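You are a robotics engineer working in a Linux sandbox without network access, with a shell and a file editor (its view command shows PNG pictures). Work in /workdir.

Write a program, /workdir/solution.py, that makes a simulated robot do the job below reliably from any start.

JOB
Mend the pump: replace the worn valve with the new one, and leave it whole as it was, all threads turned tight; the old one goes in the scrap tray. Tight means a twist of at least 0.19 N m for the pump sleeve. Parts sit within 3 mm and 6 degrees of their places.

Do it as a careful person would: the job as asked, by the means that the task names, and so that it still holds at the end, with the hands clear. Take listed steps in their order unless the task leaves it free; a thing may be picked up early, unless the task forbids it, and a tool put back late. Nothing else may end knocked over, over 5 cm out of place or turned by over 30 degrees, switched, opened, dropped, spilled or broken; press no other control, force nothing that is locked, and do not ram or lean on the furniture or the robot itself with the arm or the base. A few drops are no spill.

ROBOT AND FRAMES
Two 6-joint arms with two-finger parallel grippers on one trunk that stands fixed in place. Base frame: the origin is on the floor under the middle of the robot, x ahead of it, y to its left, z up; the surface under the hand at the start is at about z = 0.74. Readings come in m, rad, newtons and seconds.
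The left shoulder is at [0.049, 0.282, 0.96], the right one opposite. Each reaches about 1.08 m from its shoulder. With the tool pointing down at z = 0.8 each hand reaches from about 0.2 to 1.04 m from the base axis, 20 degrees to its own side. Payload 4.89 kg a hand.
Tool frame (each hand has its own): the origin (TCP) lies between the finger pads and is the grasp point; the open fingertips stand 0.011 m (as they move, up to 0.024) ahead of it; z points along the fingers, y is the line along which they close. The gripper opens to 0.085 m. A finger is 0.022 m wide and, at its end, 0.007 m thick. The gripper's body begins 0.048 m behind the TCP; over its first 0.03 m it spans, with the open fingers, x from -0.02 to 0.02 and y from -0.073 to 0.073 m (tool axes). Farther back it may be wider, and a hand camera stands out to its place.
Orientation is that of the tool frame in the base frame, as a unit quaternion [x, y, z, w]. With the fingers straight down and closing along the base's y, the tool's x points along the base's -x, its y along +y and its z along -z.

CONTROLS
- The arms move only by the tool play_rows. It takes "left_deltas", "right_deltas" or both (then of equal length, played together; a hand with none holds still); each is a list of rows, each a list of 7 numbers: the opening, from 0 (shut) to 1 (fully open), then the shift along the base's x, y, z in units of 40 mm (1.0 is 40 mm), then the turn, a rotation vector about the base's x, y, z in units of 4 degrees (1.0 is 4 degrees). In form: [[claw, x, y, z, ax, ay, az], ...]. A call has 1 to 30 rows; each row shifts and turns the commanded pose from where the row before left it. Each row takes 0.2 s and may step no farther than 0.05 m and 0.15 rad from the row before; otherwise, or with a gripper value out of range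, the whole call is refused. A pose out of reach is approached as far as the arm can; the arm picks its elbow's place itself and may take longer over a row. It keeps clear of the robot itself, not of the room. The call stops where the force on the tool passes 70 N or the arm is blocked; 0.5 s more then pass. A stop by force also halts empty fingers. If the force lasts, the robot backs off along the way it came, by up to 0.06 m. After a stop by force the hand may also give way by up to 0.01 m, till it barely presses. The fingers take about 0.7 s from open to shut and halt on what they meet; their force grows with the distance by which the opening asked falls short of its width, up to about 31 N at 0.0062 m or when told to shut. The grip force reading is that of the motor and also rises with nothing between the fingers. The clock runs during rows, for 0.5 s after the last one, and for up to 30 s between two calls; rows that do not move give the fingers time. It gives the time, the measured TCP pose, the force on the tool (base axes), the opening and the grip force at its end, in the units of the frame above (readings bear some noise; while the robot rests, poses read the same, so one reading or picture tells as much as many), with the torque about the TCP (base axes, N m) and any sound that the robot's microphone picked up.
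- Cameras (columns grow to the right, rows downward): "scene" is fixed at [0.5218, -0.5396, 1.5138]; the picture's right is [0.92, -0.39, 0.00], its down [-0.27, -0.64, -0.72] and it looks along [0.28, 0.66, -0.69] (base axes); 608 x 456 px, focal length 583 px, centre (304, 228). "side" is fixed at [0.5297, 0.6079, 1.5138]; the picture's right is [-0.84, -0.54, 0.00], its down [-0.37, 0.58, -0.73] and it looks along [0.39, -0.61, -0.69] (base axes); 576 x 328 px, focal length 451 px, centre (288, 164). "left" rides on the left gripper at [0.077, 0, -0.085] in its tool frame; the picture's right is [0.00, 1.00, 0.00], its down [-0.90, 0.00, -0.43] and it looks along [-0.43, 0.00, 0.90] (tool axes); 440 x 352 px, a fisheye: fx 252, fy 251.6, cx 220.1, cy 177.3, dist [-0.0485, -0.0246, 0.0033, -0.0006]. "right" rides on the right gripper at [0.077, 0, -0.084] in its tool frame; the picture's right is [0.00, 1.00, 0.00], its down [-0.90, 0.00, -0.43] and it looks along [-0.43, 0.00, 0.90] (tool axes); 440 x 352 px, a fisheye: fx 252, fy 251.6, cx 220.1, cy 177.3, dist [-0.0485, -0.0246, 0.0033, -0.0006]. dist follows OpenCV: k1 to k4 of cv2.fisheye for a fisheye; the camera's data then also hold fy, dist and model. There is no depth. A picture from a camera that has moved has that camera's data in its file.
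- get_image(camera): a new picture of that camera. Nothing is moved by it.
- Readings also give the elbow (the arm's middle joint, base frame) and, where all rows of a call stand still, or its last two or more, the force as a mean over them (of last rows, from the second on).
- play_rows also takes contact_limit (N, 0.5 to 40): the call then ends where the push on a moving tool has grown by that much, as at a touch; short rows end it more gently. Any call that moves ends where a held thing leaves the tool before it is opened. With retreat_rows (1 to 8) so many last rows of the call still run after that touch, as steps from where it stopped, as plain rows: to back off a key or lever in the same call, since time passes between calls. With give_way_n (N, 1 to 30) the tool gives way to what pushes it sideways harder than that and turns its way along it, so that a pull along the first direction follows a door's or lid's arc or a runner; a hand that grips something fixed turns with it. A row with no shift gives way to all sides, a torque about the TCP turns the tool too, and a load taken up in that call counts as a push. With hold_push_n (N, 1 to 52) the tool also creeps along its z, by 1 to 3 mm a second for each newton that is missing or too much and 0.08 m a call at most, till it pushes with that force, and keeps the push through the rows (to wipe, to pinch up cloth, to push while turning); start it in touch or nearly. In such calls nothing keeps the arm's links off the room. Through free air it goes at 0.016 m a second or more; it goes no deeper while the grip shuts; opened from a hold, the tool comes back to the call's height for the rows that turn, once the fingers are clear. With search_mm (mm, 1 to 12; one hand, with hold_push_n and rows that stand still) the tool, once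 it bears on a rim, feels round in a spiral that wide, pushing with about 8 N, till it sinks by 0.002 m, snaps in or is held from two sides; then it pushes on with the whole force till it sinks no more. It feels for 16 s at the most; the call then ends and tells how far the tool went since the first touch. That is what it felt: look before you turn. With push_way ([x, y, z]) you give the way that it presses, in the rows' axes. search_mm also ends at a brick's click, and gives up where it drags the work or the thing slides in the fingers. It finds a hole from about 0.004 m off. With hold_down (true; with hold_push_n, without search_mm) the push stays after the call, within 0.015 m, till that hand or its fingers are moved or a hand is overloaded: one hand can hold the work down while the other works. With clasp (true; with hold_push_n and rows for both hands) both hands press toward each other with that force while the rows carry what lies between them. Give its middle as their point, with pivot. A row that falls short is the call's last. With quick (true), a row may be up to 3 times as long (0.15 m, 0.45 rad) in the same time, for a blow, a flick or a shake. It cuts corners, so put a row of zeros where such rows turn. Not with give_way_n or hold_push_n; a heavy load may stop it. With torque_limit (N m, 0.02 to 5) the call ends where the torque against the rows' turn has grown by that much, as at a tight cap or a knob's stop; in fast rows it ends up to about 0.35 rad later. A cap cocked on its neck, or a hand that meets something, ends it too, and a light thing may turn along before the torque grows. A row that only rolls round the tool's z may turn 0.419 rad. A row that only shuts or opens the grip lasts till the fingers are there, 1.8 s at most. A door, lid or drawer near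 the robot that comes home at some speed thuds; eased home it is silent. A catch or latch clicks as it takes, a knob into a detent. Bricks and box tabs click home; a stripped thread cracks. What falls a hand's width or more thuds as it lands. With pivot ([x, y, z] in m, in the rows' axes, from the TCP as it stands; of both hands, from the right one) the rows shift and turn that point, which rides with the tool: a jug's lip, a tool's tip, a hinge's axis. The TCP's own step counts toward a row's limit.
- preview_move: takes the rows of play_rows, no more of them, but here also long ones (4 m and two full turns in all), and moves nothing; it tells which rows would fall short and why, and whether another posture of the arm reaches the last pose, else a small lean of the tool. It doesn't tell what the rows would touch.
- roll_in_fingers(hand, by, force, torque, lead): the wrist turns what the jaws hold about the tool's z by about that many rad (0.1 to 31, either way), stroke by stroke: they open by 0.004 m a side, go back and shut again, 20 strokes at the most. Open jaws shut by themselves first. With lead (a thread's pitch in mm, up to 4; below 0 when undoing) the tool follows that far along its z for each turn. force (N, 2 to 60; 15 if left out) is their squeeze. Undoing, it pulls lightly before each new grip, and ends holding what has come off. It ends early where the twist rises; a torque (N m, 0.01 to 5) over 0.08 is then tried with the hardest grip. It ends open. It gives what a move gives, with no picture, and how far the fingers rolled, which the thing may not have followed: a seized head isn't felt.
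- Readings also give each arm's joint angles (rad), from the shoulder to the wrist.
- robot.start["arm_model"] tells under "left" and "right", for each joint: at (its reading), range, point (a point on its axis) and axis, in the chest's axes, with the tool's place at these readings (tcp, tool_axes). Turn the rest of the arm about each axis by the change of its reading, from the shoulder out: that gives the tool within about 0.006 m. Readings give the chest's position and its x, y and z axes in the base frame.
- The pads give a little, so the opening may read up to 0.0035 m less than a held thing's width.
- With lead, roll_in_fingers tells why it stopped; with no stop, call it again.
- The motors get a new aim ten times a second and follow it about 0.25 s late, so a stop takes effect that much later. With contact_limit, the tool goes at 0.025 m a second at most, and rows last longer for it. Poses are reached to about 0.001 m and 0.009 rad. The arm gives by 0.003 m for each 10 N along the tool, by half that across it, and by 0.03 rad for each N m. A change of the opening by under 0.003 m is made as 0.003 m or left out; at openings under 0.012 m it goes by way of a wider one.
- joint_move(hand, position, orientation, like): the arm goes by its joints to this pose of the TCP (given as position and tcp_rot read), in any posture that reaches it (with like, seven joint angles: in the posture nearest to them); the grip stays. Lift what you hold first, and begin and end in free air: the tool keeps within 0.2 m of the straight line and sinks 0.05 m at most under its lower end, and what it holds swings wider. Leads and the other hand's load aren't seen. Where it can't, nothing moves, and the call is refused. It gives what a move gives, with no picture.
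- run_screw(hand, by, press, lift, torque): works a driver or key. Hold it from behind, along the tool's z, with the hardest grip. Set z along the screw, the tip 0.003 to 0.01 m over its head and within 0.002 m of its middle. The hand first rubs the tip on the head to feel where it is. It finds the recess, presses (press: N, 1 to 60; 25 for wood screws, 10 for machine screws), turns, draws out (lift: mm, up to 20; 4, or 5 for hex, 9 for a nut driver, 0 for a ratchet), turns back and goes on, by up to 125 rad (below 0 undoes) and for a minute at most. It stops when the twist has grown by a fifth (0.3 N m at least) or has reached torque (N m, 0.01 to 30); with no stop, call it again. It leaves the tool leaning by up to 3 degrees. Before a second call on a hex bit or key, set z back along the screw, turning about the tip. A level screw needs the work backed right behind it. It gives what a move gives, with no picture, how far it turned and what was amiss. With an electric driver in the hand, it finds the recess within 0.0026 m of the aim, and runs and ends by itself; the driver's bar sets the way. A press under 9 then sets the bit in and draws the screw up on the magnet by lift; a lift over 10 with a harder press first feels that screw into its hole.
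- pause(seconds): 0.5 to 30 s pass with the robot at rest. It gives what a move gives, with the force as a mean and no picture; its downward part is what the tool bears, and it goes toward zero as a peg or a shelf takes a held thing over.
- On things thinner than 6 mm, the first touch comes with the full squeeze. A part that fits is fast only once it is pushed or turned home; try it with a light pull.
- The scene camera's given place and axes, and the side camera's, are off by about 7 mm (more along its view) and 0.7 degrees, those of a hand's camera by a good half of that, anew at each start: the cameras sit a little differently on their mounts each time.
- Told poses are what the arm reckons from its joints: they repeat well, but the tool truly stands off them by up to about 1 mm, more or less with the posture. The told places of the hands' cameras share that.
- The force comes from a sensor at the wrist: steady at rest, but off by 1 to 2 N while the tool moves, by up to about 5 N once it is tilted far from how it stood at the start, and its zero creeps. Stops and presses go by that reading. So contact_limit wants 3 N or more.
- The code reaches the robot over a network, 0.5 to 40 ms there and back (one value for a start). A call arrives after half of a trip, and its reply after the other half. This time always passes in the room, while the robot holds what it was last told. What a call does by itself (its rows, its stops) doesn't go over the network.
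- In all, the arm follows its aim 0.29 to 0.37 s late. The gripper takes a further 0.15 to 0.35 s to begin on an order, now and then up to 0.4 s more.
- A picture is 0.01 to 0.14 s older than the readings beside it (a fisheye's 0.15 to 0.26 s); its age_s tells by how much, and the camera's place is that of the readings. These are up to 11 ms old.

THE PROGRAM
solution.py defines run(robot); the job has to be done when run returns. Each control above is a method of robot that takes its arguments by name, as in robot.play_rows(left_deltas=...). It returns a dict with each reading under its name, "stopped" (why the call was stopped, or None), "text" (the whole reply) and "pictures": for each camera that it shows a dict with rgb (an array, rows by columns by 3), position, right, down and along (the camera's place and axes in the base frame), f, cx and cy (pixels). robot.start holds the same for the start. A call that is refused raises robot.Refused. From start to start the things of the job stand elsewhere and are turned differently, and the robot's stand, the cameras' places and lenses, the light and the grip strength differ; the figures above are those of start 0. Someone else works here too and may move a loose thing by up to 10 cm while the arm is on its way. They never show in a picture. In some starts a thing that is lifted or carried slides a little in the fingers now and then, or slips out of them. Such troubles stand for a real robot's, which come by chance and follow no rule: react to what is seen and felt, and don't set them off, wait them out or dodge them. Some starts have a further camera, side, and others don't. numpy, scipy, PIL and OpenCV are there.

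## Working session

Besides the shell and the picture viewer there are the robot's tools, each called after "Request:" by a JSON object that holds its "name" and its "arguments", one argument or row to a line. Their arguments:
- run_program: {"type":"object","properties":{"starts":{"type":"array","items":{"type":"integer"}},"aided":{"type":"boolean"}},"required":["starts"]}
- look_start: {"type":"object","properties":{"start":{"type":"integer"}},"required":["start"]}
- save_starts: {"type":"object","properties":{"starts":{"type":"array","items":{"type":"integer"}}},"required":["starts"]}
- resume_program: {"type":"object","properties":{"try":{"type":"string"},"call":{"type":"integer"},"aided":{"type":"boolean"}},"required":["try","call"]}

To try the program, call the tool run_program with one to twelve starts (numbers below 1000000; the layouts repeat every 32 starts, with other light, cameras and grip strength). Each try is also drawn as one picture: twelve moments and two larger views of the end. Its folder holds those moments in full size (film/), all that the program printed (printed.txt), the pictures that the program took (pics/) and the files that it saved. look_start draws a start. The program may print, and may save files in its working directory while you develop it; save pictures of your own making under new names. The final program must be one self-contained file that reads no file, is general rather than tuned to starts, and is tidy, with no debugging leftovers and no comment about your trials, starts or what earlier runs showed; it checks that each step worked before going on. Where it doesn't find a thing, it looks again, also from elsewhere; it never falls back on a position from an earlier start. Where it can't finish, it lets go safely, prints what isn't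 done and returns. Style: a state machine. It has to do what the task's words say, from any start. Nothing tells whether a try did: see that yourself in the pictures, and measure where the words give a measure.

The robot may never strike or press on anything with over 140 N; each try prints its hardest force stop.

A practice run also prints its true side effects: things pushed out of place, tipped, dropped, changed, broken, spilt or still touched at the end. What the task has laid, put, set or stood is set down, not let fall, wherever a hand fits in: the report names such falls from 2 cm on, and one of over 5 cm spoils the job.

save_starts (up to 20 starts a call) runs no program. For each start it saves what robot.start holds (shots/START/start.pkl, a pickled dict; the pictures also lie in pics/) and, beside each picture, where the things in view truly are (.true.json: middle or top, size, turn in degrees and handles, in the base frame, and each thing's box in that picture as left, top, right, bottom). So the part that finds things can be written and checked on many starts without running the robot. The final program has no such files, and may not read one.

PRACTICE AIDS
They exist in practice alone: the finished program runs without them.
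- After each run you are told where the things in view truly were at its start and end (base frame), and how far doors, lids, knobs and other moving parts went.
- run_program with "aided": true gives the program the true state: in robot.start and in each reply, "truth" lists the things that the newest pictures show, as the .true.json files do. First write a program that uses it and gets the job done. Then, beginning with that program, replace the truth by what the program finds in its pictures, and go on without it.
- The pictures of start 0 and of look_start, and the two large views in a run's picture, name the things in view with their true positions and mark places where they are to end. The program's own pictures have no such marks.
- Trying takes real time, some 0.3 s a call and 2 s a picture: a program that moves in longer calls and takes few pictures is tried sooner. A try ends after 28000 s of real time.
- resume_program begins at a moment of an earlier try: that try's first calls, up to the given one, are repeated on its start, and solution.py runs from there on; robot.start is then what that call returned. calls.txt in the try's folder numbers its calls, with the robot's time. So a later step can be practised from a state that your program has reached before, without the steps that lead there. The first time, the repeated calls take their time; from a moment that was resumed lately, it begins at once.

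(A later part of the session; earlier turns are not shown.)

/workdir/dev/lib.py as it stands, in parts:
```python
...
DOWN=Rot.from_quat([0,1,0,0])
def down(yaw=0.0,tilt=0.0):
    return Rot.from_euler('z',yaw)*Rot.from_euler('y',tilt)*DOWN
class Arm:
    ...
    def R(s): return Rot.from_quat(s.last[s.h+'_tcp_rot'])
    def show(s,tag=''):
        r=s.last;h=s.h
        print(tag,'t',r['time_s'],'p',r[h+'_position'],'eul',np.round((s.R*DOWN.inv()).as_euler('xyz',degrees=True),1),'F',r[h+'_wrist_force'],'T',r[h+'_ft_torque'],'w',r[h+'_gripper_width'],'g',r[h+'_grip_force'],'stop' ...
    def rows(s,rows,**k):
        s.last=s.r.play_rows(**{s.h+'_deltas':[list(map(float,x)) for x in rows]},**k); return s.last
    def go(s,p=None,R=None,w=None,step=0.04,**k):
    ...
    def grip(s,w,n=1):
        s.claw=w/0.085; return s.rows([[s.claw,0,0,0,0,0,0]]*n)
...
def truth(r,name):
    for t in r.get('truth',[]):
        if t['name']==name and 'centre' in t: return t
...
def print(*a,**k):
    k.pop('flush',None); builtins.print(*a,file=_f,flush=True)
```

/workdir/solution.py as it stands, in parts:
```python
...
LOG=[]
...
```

```bash
cd /workdir; grep -E "worn valve|pump plunger|MOVED" runs/008_start2/log.txt | cut -c1-170; grep -E "worn valve" runs/008_start13/log.txt | cut -c1-170;  grep -hE "down (valve guide|new valve)" runs/008_*/log.txt | grep -v "0.754\]" | cut -c1-100; python3 - <<'E'
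import pickle
from PIL import Image
L=pickle.load(open('/workdir/runs/008_start2/log.pkl','rb'))
sel=[l for l in L if 'plunger' in l['tag'] or 'worn' in l['tag']]
W=Image.new('RGB',(440*4,352*4))
for i,l in enumerate(sel[:16]): W.paste(Image.fromarray(l['cam']['rgb']),((i%4)*440,(i//4)*352)); print(i,l['tag'],end='; ')
W.save('/workdir/view/m.png')
E
```

```text
pump plunger lean 0.0
   grip pump plunger t 106.4 w 0.0364 rel ([0.0, 0.0, -20.1], 0, [0.79, 0.1, 0.875])  
   leg0 pump plunger t 107.6 w 0.0364 rel ([-0.4, 0.5, -20.3], 0, [0.789, 0.1, 0.91])  
   leg1 pump plunger t 110.8 w 0.0355 rel ([-0.2, 0.6, -19.6], 1, [0.77, 0.341, 0.911])  
   leg2 pump plunger t 113.3 w 0.0355 rel ([0.1, 0.0, -21.4], 0, [0.77, 0.34, 0.767])  
   down pump plunger t 114.8 w 0.0355 rel ([-0.4, -0.1, -22.1], 0, [0.77, 0.34, 0.757]) stopped in row 5 (left hand): the force on the tool changed by as much as was aske
   after pump plunger t 117.0 w 0.0604 rel ([0.1, -0.1, -81.6], 0, [0.77, 0.34, 0.757])  
worn valve lean 0.0
   grip worn valve t 154.5 w 0.01 rel ([-0.5, 0.1, -27.0], 1, [0.79, 0.1, 0.828])  
   leg0 worn valve t 155.9 w 0.01 rel ([-0.7, 0.1, -26.4], 1, [0.79, 0.1, 0.879])  
   leg1 worn valve t 159.1 w 0.01 rel ([-0.5, 0.5, -26.4], 0, [0.716, -0.141, 0.879])  
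   leg2 worn valve t 159.8 w 0.01 rel ([-0.5, -0.2, -27.0], 0, [0.715, -0.142, 0.877])  
   down worn valve t 161.4 w 0.01 rel ([-0.6, -0.2, -27.1], 0, [0.715, -0.142, 0.877])  
   after worn valve t 163.8 w 0.0355 rel ([-1.4, 0.8, -203.3], 0, [0.715, -0.141, 0.761])  
pump plunger lean 0.0
  MOVED [0.77 0.34 0.74] [0.742 0.3   0.74 ]
   grip pump plunger t 226.8 w 0.0293 rel ([-27.5, -4.4, -19.4], 0, [0.715, 0.296, 0.757])  
   leg0 pump plunger t 229.6 w 0.0293 rel ([-27.7, -4.4, -173.9], 0, [0.715, 0.296, 0.757])  
   leg1 pump plunger t 232.4 w 0.0293 rel ([-74.8, 195.5, -172.9], 0, [0.715, 0.296, 0.757])  
   leg2 pump plunger t 233.1 w 0.0293 rel ([-74.9, 196.7, -182.7], 0, [0.715, 0.296, 0.757])  
   down pump plunger t 236.8 w 0.0293 rel ([-75.4, 196.4, -132.8], 0, [0.715, 0.296, 0.757]) stopped in row 15 (left hand): the force on the tool changed by as much as wa
   after pump plunger t 238.9 w 0.06 rel ([-75.2, 196.3, -192.3], 0, [0.715, 0.296, 0.757])  
worn valve lean 14.999999999999998
   grip worn valve t 160.6 w 0.01 rel ([2.7, -2.6, -26.4], 0, [0.79, 0.1, 0.828])  
   leg0 worn valve t 162.1 w 0.01 rel ([2.9, -2.7, -26.6], 0, [0.79, 0.1, 0.878])  
   leg1 worn valve t 165.9 w 0.0096 rel ([2.6, -2.5, -29.2], 0, [0.786, -0.212, 0.876])  
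   leg2 worn valve t 168.4 w 0.0096 rel ([2.8, -2.8, -29.2], 1, [0.786, -0.213, 0.77])  
   down worn valve t 169.8 w 0.0096 rel ([2.7, -2.8, -29.7], 1, [0.787, -0.213, 0.761]) stopped in row 4 (left hand): the force on the tool changed by as much as was aske
   after worn valve t 172.2 w 0.0348 rel ([3.2, -3.0, -89.4], 0, [0.787, -0.213, 0.761])  
   down new valve t 192.8 w 0.0101 rel ([5.0, -1.9, -25.3], 1, [0.79, 0.1, 0.828]) stopped in row 15
   down valve guide t 210.8 w 0.0209 rel ([0.0, 0.1, -23.9], 1, [0.79, 0.1, 0.829]) stopped in row 1
   down new valve t 188.5 w 0.01 rel ([4.7, -1.8, -25.8], 1, [0.791, 0.1, 0.828]) stopped in row 14 
   down valve guide t 205.8 w 0.0208 rel ([0.8, -0.8, -24.1], 0, [0.791, 0.099, 0.829]) stopped in r
   down new valve t 189.7 w 0.01 rel ([0.5, -0.5, -27.3], 1, [0.79, 0.199, 0.828]) stopped in row 14
   down valve guide t 207.5 w 0.0208 rel ([1.5, -0.2, -24.1], 0, [0.791, 0.2, 0.829]) stopped in row
   down new valve t 187.7 w 0.0099 rel ([-0.9, -0.8, -26.5], 0, [0.789, 0.099, 0.828]) stopped in ro
   down valve guide t 204.2 w 0.0207 rel ([1.6, -1.1, -23.4], 0, [0.791, 0.099, 0.855]) stopped in r
   down new valve t 178.5 w 0.0096 rel ([3.3, -1.3, -25.3], 0, [0.791, 0.1, 0.828]) stopped in row 1
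   down valve guide t 195.3 w 0.0208 rel ([1.3, -0.2, -24.4], 0, [0.791, 0.1, 0.829]) stopped in row
   down new valve t 188.6 w 0.0101 rel ([2.0, -1.8, -25.7], 0, [0.839, 0.199, 0.828]) stopped in row
   down valve guide t 205.5 w 0.0209 rel ([0.4, -1.2, -23.5], 0, [0.84, 0.199, 0.829]) stopped in ro
   down new valve t 183.4 w 0.01 rel ([4.0, -1.9, -25.7], 0, [0.789, 0.1, 0.828]) stopped in row 14 
   down valve guide t 199.1 w 0.0208 rel ([1.1, -0.2, -24.8], 0, [0.791, 0.1, 0.854]) stopped in row
   down new valve t 186.8 w 0.0101 rel ([-0.4, -1.0, -26.7], 1, [0.889, 0.149, 0.828]) stopped in ro
   down valve guide t 204.1 w 0.0207 rel ([-0.1, -0.2, -24.4], 0, [0.89, 0.15, 0.829]) stopped in ro
   down new valve t 191.6 w 0.0101 rel ([1.0, 0.2, -26.8], 1, [0.791, 0.15, 0.828]) stopped in row 1
   down valve guide t 209.9 w 0.0206 rel ([-0.3, 0.2, -23.5], 0, [0.79, 0.15, 0.829]) stopped in row
   down new valve t 193.1 w 0.0095 rel ([3.4, -1.2, -27.0], 1, [0.791, 0.15, 0.83]) stopped in row 1
   down valve guide t 210.1 w 0.0206 rel ([0.0, -0.3, -23.8], 0, [0.79, 0.15, 0.854]) stopped in row
   down new valve t 185.5 w 0.01 rel ([-0.5, 0.2, -27.0], 0, [0.84, 0.2, 0.828]) stopped in row 14 (
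   down valve guide t 204.0 w 0.0208 rel ([0.7, 0.2, -24.1], 0, [0.841, 0.2, 0.829]) stopped in row 
   down new valve t 179.8 w 0.0099 rel ([-0.5, 0.2, -26.6], 1, [0.79, 0.25, 0.828]) stopped in row 1
   down valve guide t 196.6 w 0.0207 rel ([0.0, 0.0, -24.0], 0, [0.791, 0.25, 0.829]) stopped in row
0 pre pump plunger; 1 grip pump plunger; 2 hover pump plunger; 3 down pump plunger; 4 after pump plunger; 5 pre worn valve; 6 grip worn valve; 7 hover worn valve; 8 down worn valve; 9 after worn valve; 10 pre pump plunger; 11 pre pump plunger; 12 grip pump plunger; 13 hover pump plunger; 14 down pump plunger; 15 after pump plunger; 
```

View /workdir/view/m.png

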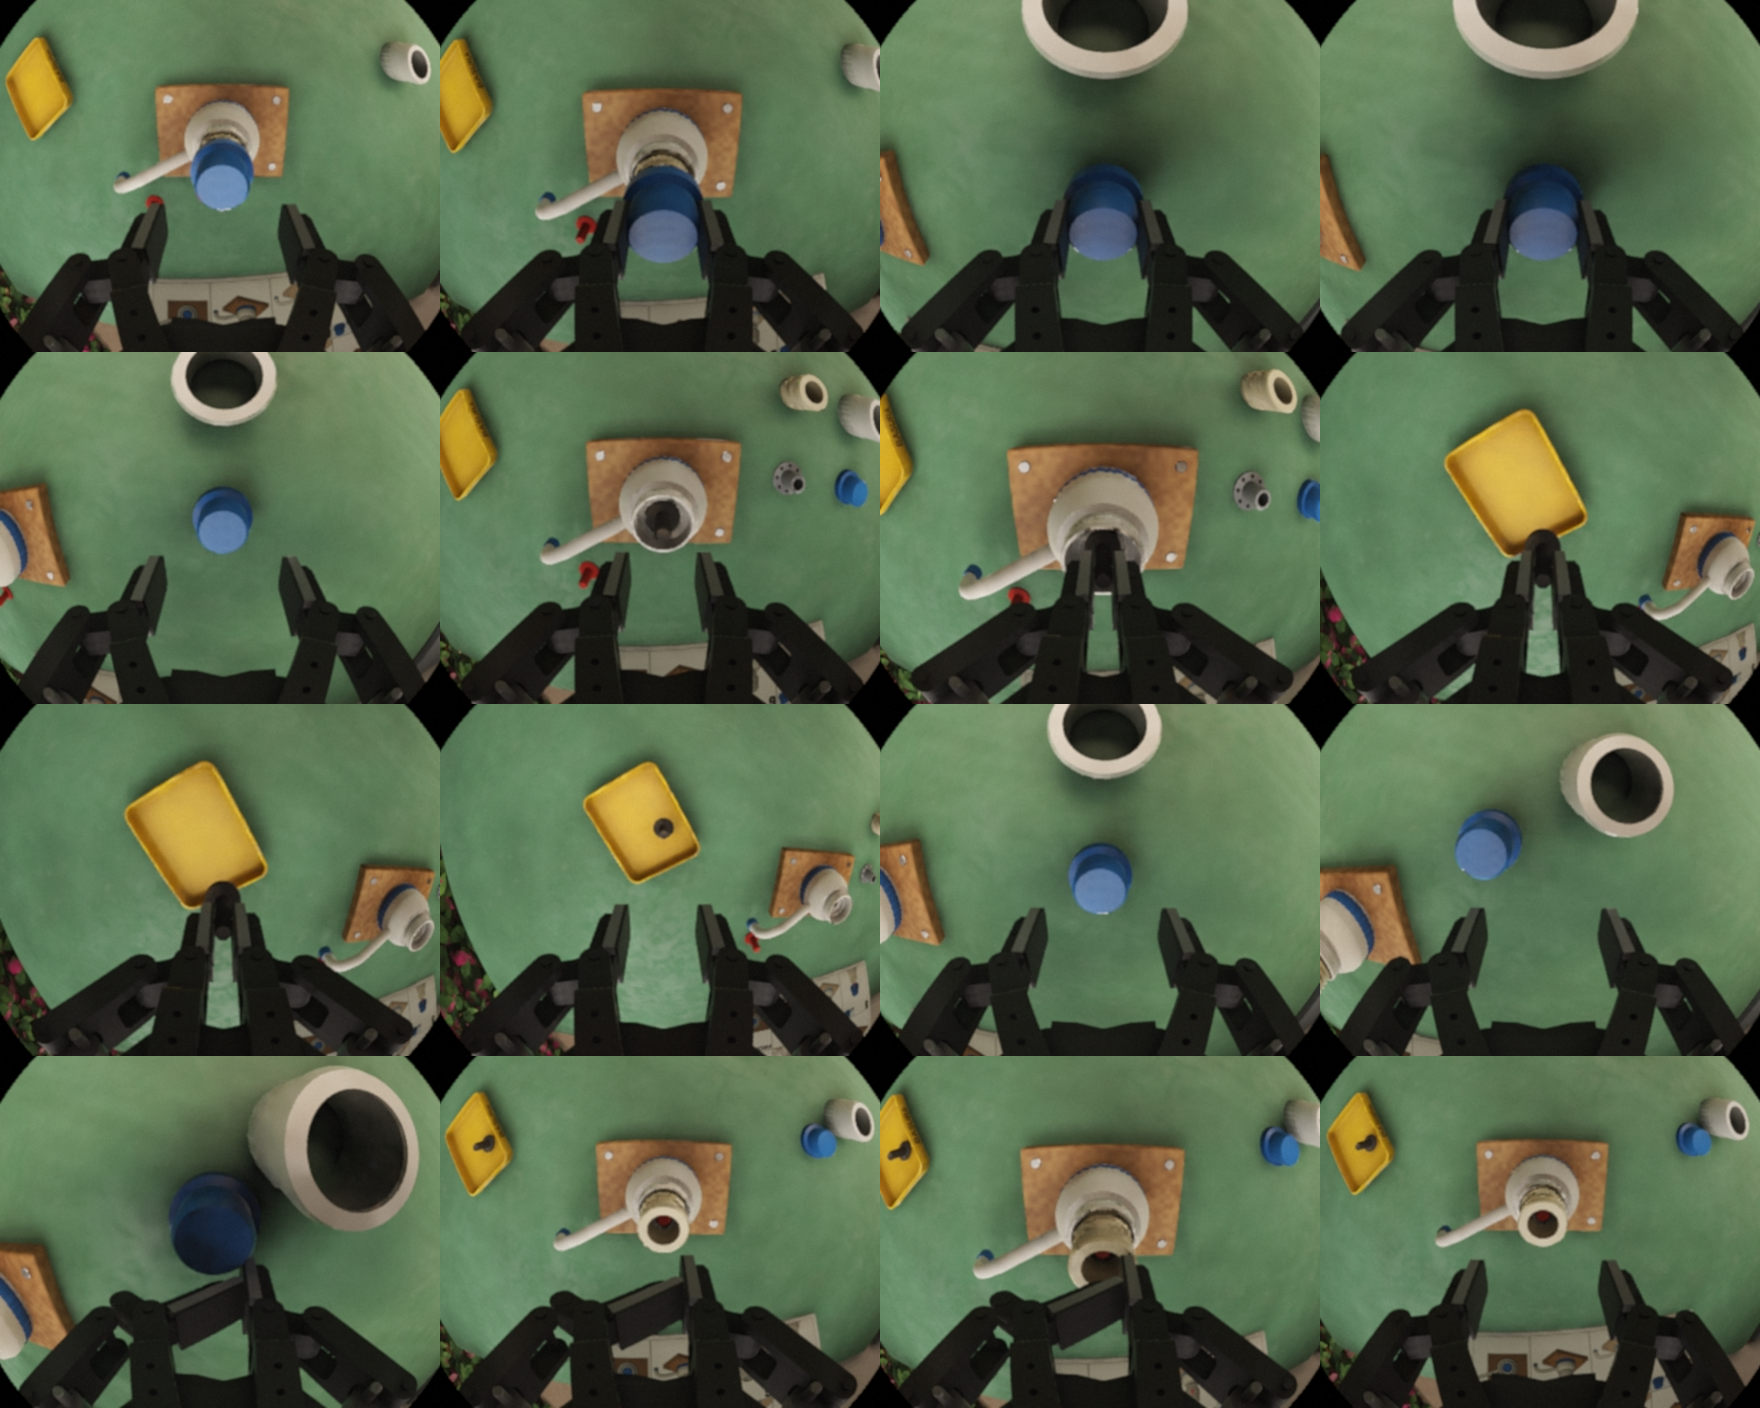

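```bash
cd /workdir; cat > dev/e6.py <<'E'
def run(robot):
    a=Arm(robot,'left'); b=Arm(robot,'right'); LOG=[]
    def pic(arm,tag):
        arm.rows([[arm.claw,0,0,0,0,0,0]]*2)
        r=arm.pic(); LOG.append(dict(tag=tag,cam=r['pictures'][arm.h],truth=r['truth'],p=arm.p,q=arm.R.as_quat(),lp=a.p,lq=a.R.as_quat(),w=a.last['left_gripper_width']))
    c=np.array([0.79,0.1])
    # right camera: calibration on the plunger, then side views of the left gripper
    for yaw,dx,z,t in ((0,-0.02,0.96,0),(1.2,-0.02,0.93,0),(-1.2,-0.02,0.93,0),(0.6,-0.04,0.93,-0.5)):
        b.go([c[0]+dx,c[1]-0.02,z],down(yaw,t)); pic(b,'calibR')
    b.go([0.62,-0.1,1.0],down(0)); b.go([0.60,-0.08,0.99],down(np.pi/2,-1.1))
    for w,yaw in ((0.085,0),(0.085,np.pi/2),(0.04,np.pi/2),(0.01,np.pi/2)):
        a.go([0.60,0.17,0.95],down(yaw),w=w); a.grip(w); pic(b,'gripper'); a.show()
    b.go([0.45,-0.25,1.1],down())
    a.go([0.79,0.1,0.96],down(),w=0.085)
    for yaw,dx,z,t in ((0,0,0.99,0),(0,0.05,0.93,0),(1.5,0,0.92,0),(-1.5,0,0.92,0),(0,0,0.92,0),(0,-0.02,0.92,-0.5),(0,0.0,0.93,0.4),(0,0,0.93,0)):
        a.go([c[0]+dx,c[1],z],down(yaw,t)); pic(a,'calibL')
    print('small moves')
    for goal in ([0.79,0.1,0.93],[0.79,0.1,0.92],[0.7905,0.1,0.92],[0.7905,0.1005,0.92],[0.75,0.2,0.92]):
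        for k in range(4):
            a.go(goal,down()); print(goal,k,np.round((a.p-goal)*1000,1),np.round((a.R*DOWN.inv()).as_rotvec(degrees=True),2))
    print('open loop z')
    for k in range(8):
        a.rows([[1,0,0,-0.05,0,0,0]]*3); print(a.p,np.round((a.R*DOWN.inv()).as_rotvec(degrees=True),2))
    for k in range(3):
        a.rows([[1,0,0,0,0,0,0]]*2); print(a.p)
    a.go([0.75,0.2,0.93]);a.go([0.79,0.1,0.93]); a.go([0.79,0.1,0.865]); a.go([0.79,0.1,0.865]); a.grip(0); a.show('grip')
    print('undo slowly')
    for k in range(8):
        a.rows([[0,0,0,0,0,0,0.15]]*2+[[0,0,0,0,0,0,0]]*2); a.show(); print(truth(a.last,'pump sleeve')['yaw'])
    print('tighten slowly')
    for k in range(30):
        a.rows([[0,0,0,0,0,0,-0.25]]*2+[[0,0,0,0,0,0,0]]*2); a.show(); print(truth(a.last,'pump sleeve')['yaw'],a.last['text'].split('chest axes')[1][56:])
    a.grip(0.085); a.go(a.p+[0,0,0.1])
    pickle.dump(LOG,open('log.pkl','wb'))
E
cat dev/lib.py dev/e6.py > solution.py
```

```text
(no output)
```

Request:
{"name": "run_program", "arguments": {
  "starts": [0],
  "aided": true
}}

```text
start 0: the program ran to its end; ended at 173 s after 132 calls; force stops 0; side effects: none; picture: runs/009_start0/film.png
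truly, at the start (base frame, m): new valve middle [0.954, 0.072, 0.757], turned 80.0 degrees; pump plunger middle [0.79, 0.1, 0.875], turned -90.0 degrees; pump sleeve middle [0.79, 0.1, 0.842], turned -90.0 degrees; scrap tray top [0.724, -0.129, 0.744], turned -38.0 degrees; scrap tray middle [0.724, -0.129, 0.751], turned -38.0 degrees
truly, at the end (base frame, m): new valve middle [0.954, 0.072, 0.757], turned 80.0 degrees; pump plunger middle [0.79, 0.1, 0.875], turned -90.0 degrees; pump sleeve middle [0.79, 0.1, 0.842], turned -90.0 degrees; scrap tray top [0.724, -0.129, 0.744], turned -38.0 degrees; scrap tray middle [0.724, -0.129, 0.751], turned -38.0 degrees; pump leaflet middle [1.133, 0.139, 0.873], turned -84.0 degrees
```

```bash
cd /workdir; R=$(ls -d runs/* | tail -1); sed -e 's/ p \[[^]]*\]//' -e 's/ w 0.*stop None//' $R/log.txt | tr '\n' '|' | sed 's/| t/\nt/g' | cut -c1-1800; python3 - <<E
import pickle
from PIL import Image
L=pickle.load(open('$R/log.pkl','rb'))
sel=[l for l in L if l['tag']=='gripper']
W=Image.new('RGB',(880*2,704*2))
for i,l in enumerate(sel): W.paste(Image.fromarray(l['cam']['rgb']).resize((880,704),Image.LANCZOS),((i%2)*880,(i//2)*704))
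W.save('/workdir/view/m.png')
E
```

```text
 t 26.8 eul [0. 0. 0.] F [0.4, -0.1, 0.5] T [0.01, 0.06, -0.01]
t 32.1 eul [ 0.2  0.  89.8] F [0.1, -0.2, 0.2] T [0.02, 0.02, 0.0]
t 35.6 eul [ 0.2 -0.  90.1] F [0.3, -0.7, 0.2] T [0.09, 0.06, -0.01]
t 39.2 eul [-0.4  0.2 90.1] F [0.2, -0.1, 0.2] T [0.0, 0.03, -0.01]|small moves|[0.79, 0.1, 0.93] 0 [0.  0.  0.2] [ 0.34 -0.23  0.23]|[0.79, 0.1, 0.93] 1 [ 0.  -0.1  0.2] [-0.11  0.   -0.34]|[0.79, 0.1, 0.93] 2 [-0.1 -0.1 -0.9] [-0.23  0.    0.23]|[0.79, 0.1, 0.93] 3 [0.  0.  0.1] [-0.23  0.    0.23]|[0.79, 0.1, 0.92] 0 [ 0.3 -0.2  0.1] [ 0.46  0.23 -0.34]|[0.79, 0.1, 0.92] 1 [0.3 0.  0.4] [-0.23  0.   -0.23]|[0.79, 0.1, 0.92] 2 [-0.6  0.3  0.2] [ 0.34 -0.23  0.34]|[0.79, 0.1, 0.92] 3 [ 0.3  0.  -0.5] [-0.23  0.   -0.23]|[0.7905, 0.1, 0.92] 0 [-0.1  0.2  0.3] [-0.23  0.    0.34]|[0.7905, 0.1, 0.92] 1 [-0.2  0.  -0.6] [ 0.46  0.23 -0.23]|[0.7905, 0.1, 0.92] 2 [ 0.8 -0.1  0.3] [-0.23  0.   -0.23]|[0.7905, 0.1, 0.92] 3 [-0.1  0.2  0.5] [-0.23 -0.11  0.34]|[0.7905, 0.1005, 0.92] 0 [-0.1 -0.5 -0.5] [ 0.23 -0.11 -0.11]|[0.7905, 0.1005, 0.92] 1 [-0.1 -0.4 -0.3] [ 0.23 -0.11 -0.23]|[0.7905, 0.1005, 0.92] 2 [-0.5  1.   0.4] [-0.34  0.    0.34]|[0.7905, 0.1005, 0.92] 3 [ 0.2 -0.5 -0.6] [ 0.34  0.23 -0.11]|[0.75, 0.2, 0.92] 0 [-0.3  0.2  0.2] [-0.23 -0.11 -0.11]|[0.75, 0.2, 0.92] 1 [ 0.6 -0.1  0.3] [ 0.    0.   -0.11]|[0.75, 0.2, 0.92] 2 [-0.3  0.2  0.5] [0.   0.   0.34]|[0.75, 0.2, 0.92] 3 [ 0.5 -0.2 -0.7] [ 0.    0.   -0.11]|open loop z|[0.7503 0.2    0.9131] [ 0.    0.   -0.11]|[0.7503 0.1995 0.9077] [ 0.    0.   -0.11]|[0.7502 0.1995 0.9018] [ 0.    0.   -0.11]|[0.7506 0.1996 0.8963] [ 0.    0.   -0.11]|[0.7507 0.1996 0.8897] [ 0.    0.   -0.11]|[0.7504 0.1999 0.8837] [ 0.    0.   -0.11]|[0.7505 0.1998 0.8778] [ 0.    0.   -0.11]|[0.7502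 0.1999 0.8715] [ 0.    0.   -0.11]|[0.7502 0.1999 0.8715]|[0.7502 0.1999 0.8715]|[0.7502 0.1999 0.8715]|grip t 113.5 eul [ 0.1  0.  -0.1] F [0.6, -0.1, -0.1] T [0.01, 0.07, -0.01]|undo slowly
t 115.0 eul [ 0.1 -0.   0.5] F [0.1, -0.3, 0.3] T [0.05, 0.01, -0.35]|-90.0
t 116.5 eul [ 0.1 -0.   1.6] F [0.4, 0.0, 0.0] T [0.01, 0.05, -0.34]|-88.0
t 117.9 eul [ 0.1 -0.   2.9] F [0.3, -0.2, 0.0] T [0.04, 0.03, -0.33]|-87.0
t 119.4 eul [ 0.1 -0.   4.1] F [0.0, 0.3, 0.0] T [-0.05, -0.01, -0.33]|-86.0
t 120.9 eul [ 0.1 -0.   5.3] F [0.3, 0.0, -0.1] T [0.0, 0.04, -0.34]|-85.0
t 122.4 eul [ 0.1 -0.   6.5] F [0.3, 0.0, -0.2] T [0.01, 0.06, -0.33]|-83.0
t 123.9 eul [ 0.1 -0.   7.6] F [0.3, 0.0, -0.1] T [0.01, 0.03, -0.31]|-82.0
t 125.4 eul [ 0.1 -0.   9.2] F [0.3, 0.2, 0.1] T [-0.02, 0.05, -0.3]|-81.0|tighten slowly
t 126.9 eul [ 0.1 -0.   8.1] F [0.3, -0.2, 0.4] T [-0.01, 0.04, 0.3]|-82.0 
t 128.4 eul [ 0.1 -0.   6. ] F [-0.1, 0.1, 0.4] T [-0.04, 0.0, 0.34]|-84.0 
t 129.8 eul [ 0.1 -0.   4.2] F [0.1, -0.4, -0.1] T [0.02, 0.03, 0.34]|-86.0 
t 131.3 eul [ 0.1 -0.   1.9] F [0.2, -0.2, 0.1] T [0.01, 0.02, 0.32]|-88.0 
t 132.8 eul [ 0.1 -0.   0.2] F [0.0, -0.3, -0.1] T [0.03, 0.01, 0.34]|-90.0 
t 134.3 eul [ 0.   0.  -1.3] F [-0.2, -0.3, -0.1] T [0.01, 0.06, 0.71]|-90.0 
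t 135.8 eul [ 0.   0.  -3.4] F [0.7, -0.4, 0.0] T [0.01, 0.06, 0.62]|-90.0 
t 137.3 eul [-0.   0.1 -5.5] F [0.0, 0.0, 0.0] T [0.0, 0.03, 0.51]|-90.0 
t 138.8 eul [-0.   0.1 -7.6] F [0.3, -0.8, 0.5] T [0.02, -0.01, 0.43]|-90.0 
t 140.3 eul [-0.   0.1 -9.3] F [0.2, 0.1, 0.7] T [-0.05, 0.02, 0.52]|-90.0 
t 141.8 eul [  0.    0.  -10.9] F [0.4, -0.5, 0.4] T [0.0, 0.02, 0.88]|-90.0 
t 143.2 eul [  0.    0.  -12.6] F [0.5, -0.7, 0.9] T [0.0, 0.02, 1.09]|-90.0 
t 144.7 eul [  0.    0.  -14.7] F [0.3, -1.1, 0.0] T [0.05, -0.01, 1.01]|-90.0 
t 146.2 eul [  0.    0.  -17.1] F [0.7, -1.0, 0.0] T [0.03, 0.01, 0.86]|-90.0 
t 147.7 eul [  0.    0.  -19.1] F [0.8, -0.7, 0.3] T [0.0, 0.03, 0.8]|-90.0 
t 149.2 eul [  0.    0.  -21.1] F [0.4, -0.4, 0.0] T [-0.01, 0.02, 0.77]|-90.0 
t 150.7 eul [  0.    0.  -23.1] F [0.2, -0.3, -0.1] T [-0.03, 0.01, 0.66]|-90.0 
t 152.2 eul [  0.    0.  -25.2] F [0.5, -0.4, -0.2] T [-0.01, 0.01, 0.65]|-90.0 
t 153.7 eul [  0.   -0.1 -27.5] F [0.3, -0.2, 0.3] T [-0.07, -0.01, 0.56]|-90.0 
t 155.2 eul [  0.    0.  -29.5] F [0.2, -0.1, 0.2] T [-0.02, 0.04, 0.48]|-90.0 
t 156.7 eul [  0.   -0.1 -31.7] F [0.1, -0.2, 0.0] T [-0.01, 0.03, 0.56]|-90.0 
t 158.1 eul [  0.    0.  -32.9] F [0.2, -0.3, 0.1] T [-0.03, 0.04, 0.82]|-90.0 
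t 159.6 eul [  0.    0.  -34.8] F [0.0, -1.1, 0.3] T [0.03, 0.01, 1.05]|-90.0 
t 161.1 eul [  0.   -0.1 -36.4] F [0.4, -1.0, -0.2] T [0.01, 0.05, 1.18]|-90.0 
t 162.6 eul [  0.   -0.1 -38.6] F [0.2, -0.2, -0.3] T [-0.01, 0.01, 1.05]|-90.0 
t 164.1 eul [  0.   -0.1 -40.9] F [0.2, -0.3, 0.0] T [0.01, 0.05, 0.83]|-90.0 
t 165.6 eul [  0.   -0.1 -43. ] F [0.4, -0.6, 0.1] T [0.01, 0.04, 0.78]|-90.0 
t 167.1 eul [  0.   -0.1 -45.2] F [0.3, -0.5, 0.2] T [-0.02, 0.03, 0.71]|-90.0 
t 168.6 eul [  0.   -0.1 -47.3] F [0.1, -0.5, 0.6] T [0.01, 0.0, 0.67]|-90.0 
t 170.1 eul [  0.   -0.1 -49.6] F [0.3, -0.4, 0.4] T [0.0, 0.0, 0.57]|-90.0 |
```

View /workdir/view/m.png

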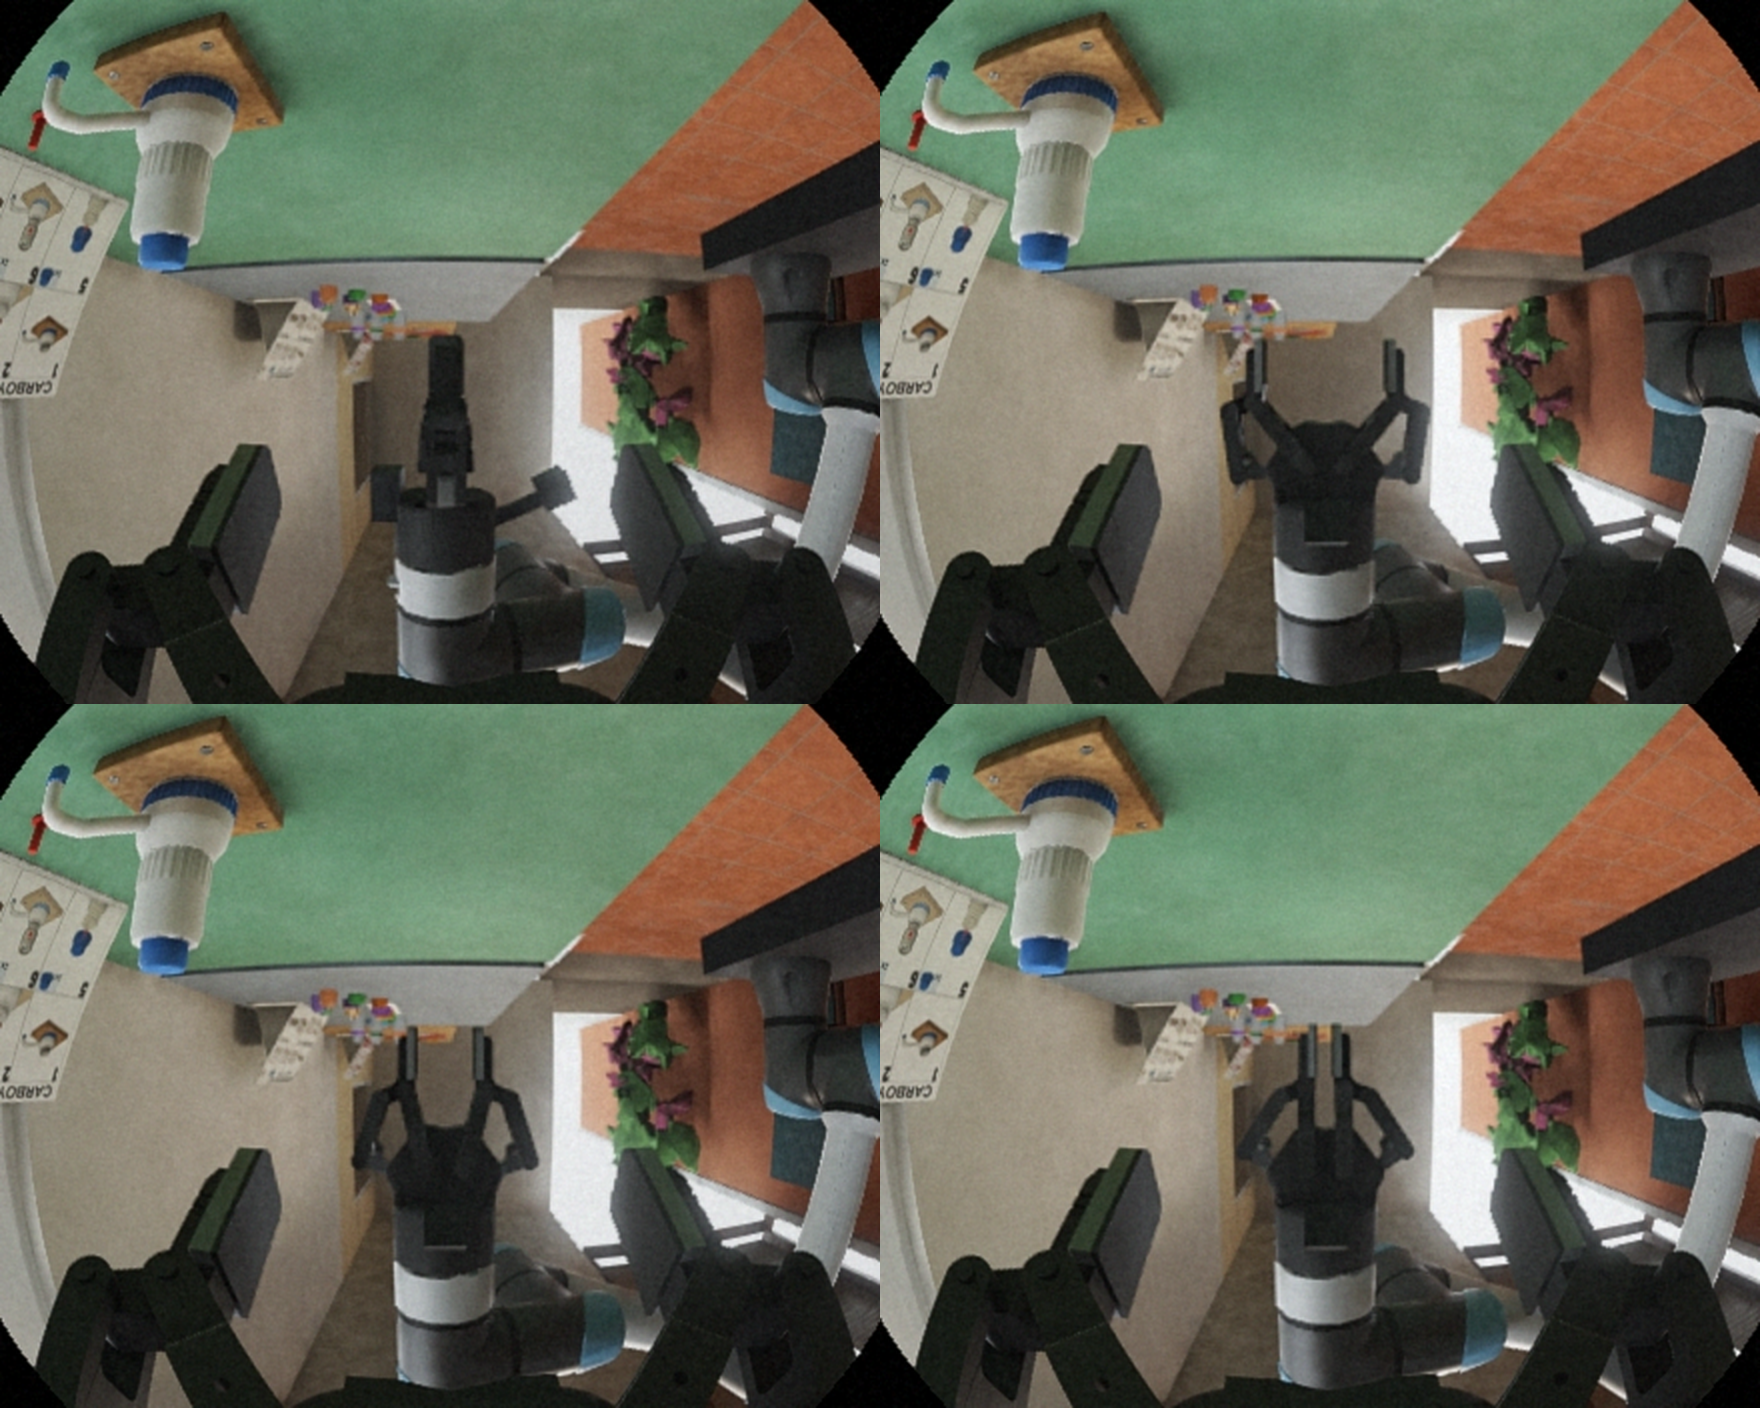

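```bash
cd /workdir; cat > dev/vis0.py <<'E'
import numpy as np, cv2, pickle
from scipy.spatial.transform import Rotation as Rot
from scipy.optimize import least_squares
from PIL import Image
def cam(pic,m=np.zeros(6)):
    A=np.array([pic['right'],pic['down'],pic['along']],float)
    u,_,vt=np.linalg.svd(A);A=u@vt
    return np.array(pic['position'])+A.T@m[:3], Rot.from_rotvec(m[3:]).as_matrix()@A
def proj(pic,P,m=np.zeros(6)):
    p,A=cam(pic,m); q=(np.asarray(P)-p)@A.T
    r=np.hypot(q[...,0],q[...,1])+1e-12
    if 'dist' in pic:
        t=np.arctan2(r,q[...,2]);k=pic['dist']; s=t*(1+k[0]*t**2+k[1]*t**4+k[2]*t**6+k[3]*t**8)/r
    else: s=1/q[...,2]
    return np.stack([pic['f']*s*q[...,0]+pic['cx'],pic.get('fy',pic['f'])*s*q[...,1]+pic['cy']],-1)
def circ(c,r,n=72):
    a=np.arange(n)*2*np.pi/n; return np.asarray(c)+r*np.stack([np.cos(a),np.sin(a),0*a],1)
def edges(pic,uv,nrm,R):
    o=np.arange(-R-1,R+1.01,0.25); pts=(uv[:,None]+o[None,:,None]*nrm[:,None]).astype(np.float32)
    s=cv2.remap(pic['rgb'].astype(np.float32),pts[...,0],pts[...,1],cv2.INTER_CUBIC)
    g=np.linalg.norm(s[:,8:]-s[:,:-8],axis=2); oo=o[4:-4]
    k=np.argmax(g*np.exp(-0.5*(oo/R)**2),1); i=np.arange(len(uv))
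    w=np.maximum(g-0.6*g[i,k][:,None],0)*(np.abs(oo-oo[k][:,None])<1.5)
    return (w*oo).sum(1)/(w.sum(1)+1e-9), g[i,k]
def calib(pics,c,r=0.01825,fix=True):
    x=np.array([0,0,0,0,0,0,c[0],c[1],0.892,r],float)
    for R in (14,8,4,2,2):
        obs=[]
        for p in pics:
            uv=proj(p,circ(x[6:9],x[9]),x[:6]); t=np.roll(uv,1,0)-np.roll(uv,-1,0); n=np.stack([t[:,1],-t[:,0]],1); n/=np.linalg.norm(n,axis=1)[:,None]
            d,g=edges(p,uv,n,R); obs.append((p,uv+d[:,None]*n,n,np.minimum(g/25,1)))
        def f(x): return np.concatenate([w*((proj(p,circ(x[6:9],x[9]),x[:6])-e)*n).sum(1) for p,e,n,w in obs]+[x[:3]/0.004,x[3:6]/0.007,[(x[8]-0.892)/(0.0001 if fix else 0.003)]])
        s=least_squares(f,x,loss='soft_l1',f_scale=0.5,x_scale=0.001); x=s.x
    res=s.fun[:-7].reshape(len(pics),-1)
    return x,np.median(np.abs(res),1)
def overlay(pic,m,rings,c,box,sc):
    im=cv2.resize(pic['rgb'][box[1]:box[3],box[0]:box[2]],None,fx=sc,fy=sc,interpolation=cv2.INTER_CUBIC).copy()
    for r,z in rings:
        uv=(proj(pic,circ([c[0],c[1],z],r,48),m)-box[:2]+0.5)*sc-0.5
        for u in uv: cv2.circle(im,(int(round(u[0])),int(round(u[1]))),1,(255,0,255),-1)
    return im
def sideplane(pic,m,c,z0,z1,half=0.045,res=0.0002):
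    p,_=cam(pic,m); d=np.array([c[0]-p[0],c[1]-p[1],0]); d/=np.linalg.norm(d); e=np.array([d[1],-d[0],0])
    u,z=np.meshgrid(np.arange(-half,half,res),np.arange(z1,z0,-res))
    P=np.array([c[0],c[1],0])+u[...,None]*e+z[...,None]*np.array([0,0,1.])
    uv=proj(pic,P,m).astype(np.float32); im=cv2.remap(pic['rgb'],uv[...,0],uv[...,1],cv2.INTER_CUBIC)
    return im
E
python3 - <<'E'
import sys; sys.path.insert(0,'dev')
from vis0 import *
np.set_printoptions(precision=4,suppress=True)
L=pickle.load(open('runs/009_start0/log.pkl','rb'))
for tag in ('calibL','calibR'):
    pics=[l['cam'] for l in L if l['tag']==tag]
    for fix in (True,False):
        x,res=calib(pics,(0.79,0.1),fix=fix); print(tag,x[:3]*1000,np.degrees(x[3:6]),x[6:]*1000,res)
    if tag=='calibL': np.save('dev/m0.npy',calib(pics,(0.79,0.1))[0])
import glob
for r in sorted(glob.glob('runs/00[78]*')):
    L=pickle.load(open(r+'/log.pkl','rb'))
    c=[t for t in L[0]['truth'] if t['name']=='pump sleeve'][0]['centre']
    x,res=calib([l['cam'] for l in L if l['tag']=='calib'],c); print(r,np.round(x[:3]*1000,1),np.round(np.degrees(x[3:6]),2),np.round((x[6:8]-c[:2])*1000,2),round(x[9]*1000,2),np.round(res,2))
E
```

```text
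calibL [-3.1766  4.225  -0.9286] [-0.1591 -0.2921 -0.0425] [790.7488  99.1324 895.387   17.4201] [0.8371 0.4009 0.5471 0.5137 0.6975 1.0515 1.054  0.5142]
calibL [-3.1165  5.5476 -2.4407] [-0.4244 -0.2721 -0.036 ] [790.7107  99.1594 896.6722  17.5272] [0.6802 0.386  0.4889 0.3696 0.5674 1.1856 0.8266 0.4492]
calibR [-0.4217 -5.3124 -1.0075] [ 1.5274 -0.0013 -1.1148] [791.1666  99.6785 892.0009  17.0481] [0.5068 0.3973 0.3941 0.2888]
calibR [-0.2218  4.9616  1.274 ] [ 0.1549  0.1151 -0.006 ] [788.8852  98.5192 899.9529  17.238 ] [0.7217 0.3562 0.7851 1.1808]
runs/007_start1 [-1.7  3.5 -0.3] [ 0.64  0.05 -0.13] [-0.23 -1.37] 17.02 [0.47 0.36 0.46 0.58 0.59]
runs/007_start11 [ 2.   7.9 -1.8] [-1.38 -0.68 -0.56] [ 0.15 -1.4 ] 18.19 [0.45 0.23 0.32 0.25 0.25]
runs/007_start12 [ -3.4   6.6 -19.6] [-1.64  0.34 -1.37] [ 0.61 -1.35] 22.07 [0.94 0.61 1.31 1.15 1.19]
runs/007_start16 [-3.5  6.3 -0.3] [-1.46  0.01 -0.05] [-0.54 -0.09] 18.63 [0.66 1.27 0.7  0.54 0.62]
runs/007_start3 [-3.   6.8 -2.4] [-1.54 -0.24 -0.35] [ 0.11 -0.27] 18.71 [0.99 0.37 0.39 0.22 0.35]
runs/007_start4 [ 1.2  7.2 -5.3] [-0.63 -0.4  -0.57] [ 0.59 -0.68] 18.87 [0.51 0.74 0.5  0.39 0.56]
runs/007_start6 [ 0.5  1.4 -9. ] [-0.72 -0.48  0.3 ] [ 0.77 -0.12] 22.22 [0.8  0.89 1.29 1.28 1.27]
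runs/007_start9 [-2.3  6.7  6.6] [-0.44 -0.48 -0.42] [-0.23  0.69] 16.36 [0.48 0.44 0.49 0.5  0.36]
runs/008_start0 [-2.3  4.1  0.7] [-0.57  0.17 -0.41] [ 0.22 -1.07] 17.88 [1.06 0.85 0.27 0.35 0.29]
runs/008_start13 [0.2 4.3 3.6] [-0.83 -0.66 -0.75] [0.2 0.3] 18.53 [0.6  1.38 1.2  0.62 0.69]
runs/008_start14 [ 3.5  2.8 -5.9] [-0.58  0.25 -2.76] [1.55 0.68] 22.01 [1.   0.7  1.37 1.13 1.38]
runs/008_start17 [-0.1  4.9 -1.8] [-0.39 -0.48 -1.32] [0.2  0.48] 20.08 [1.17 0.81 1.28 0.97 1.01]
runs/008_start2 [-0.9  7.8 -7.7] [-1.32  0.09 -0.72] [ 0.86 -0.36] 18.42 [0.92 0.42 0.35 0.26 0.45]
runs/008_start20 [-3.1  4.   8.6] [-0.63 -0.24 -0.09] [0.66 1.83] 16.24 [0.24 0.62 0.29 0.42 0.21]
runs/008_start32 [ -3.2   5.2 -20.4] [-0.92 -0.01 -0.3 ] [ 1.63 -0.89] 22.47 [0.97 0.77 1.31 1.34 1.3 ]
runs/008_start5 [ 2.7  3.4 -8. ] [-0.29 -0.53 -0.16] [ 1.21 -0.2 ] 22.07 [0.79 0.87 1.35 1.21 1.2 ]
runs/008_start57 [-0.6  4.4 -1.1] [-0.27 -0.12  0.09] [ 0.14 -1.49] 18.06 [0.64 1.25 0.41 0.36 0.48]
runs/008_start7 [ 2.1  4.9 -1.5] [-0.88 -0.4  -0.58] [ 0.2  -0.55] 17.65 [0.88 0.31 0.31 0.28 0.35]
runs/008_start8 [ 0.1  5.2 -6.8] [-0.07 -0.54 -0.09] [-0.26  0.4 ] 16.55 [0.28 0.48 0.53 0.46 0.56]
runs/008_start91 [  0.2   7.6 -13.3] [-1.21 -0.25 -1.18] [ 0.91 -1.35] 16.8 [0.26 0.46 0.55 0.5  0.34]
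```

```bash
cd /workdir; python3 - <<'E'
import sys; sys.path.insert(0,'dev')
from vis0 import *
L=pickle.load(open('runs/009_start0/log.pkl','rb'))
ims=[]
for l in L:
    if l['tag'].startswith('calib'):
        p=l['cam']; c=proj(p,[0.79,0.1,0.885]).astype(int); 
        b=np.array([max(c[0]-70,0),max(c[1]-70,0),0,0]); b[2:]=b[:2]+140
        ims.append(overlay(p,np.zeros(6),[(0.01825,0.892),(0.028,0.873)],(0.79,0.1),b,3))
W=np.vstack([np.hstack(ims[i:i+4]) for i in (0,4,8)]); Image.fromarray(W).save('view/m.png')
E
```

```text
(no output)
```

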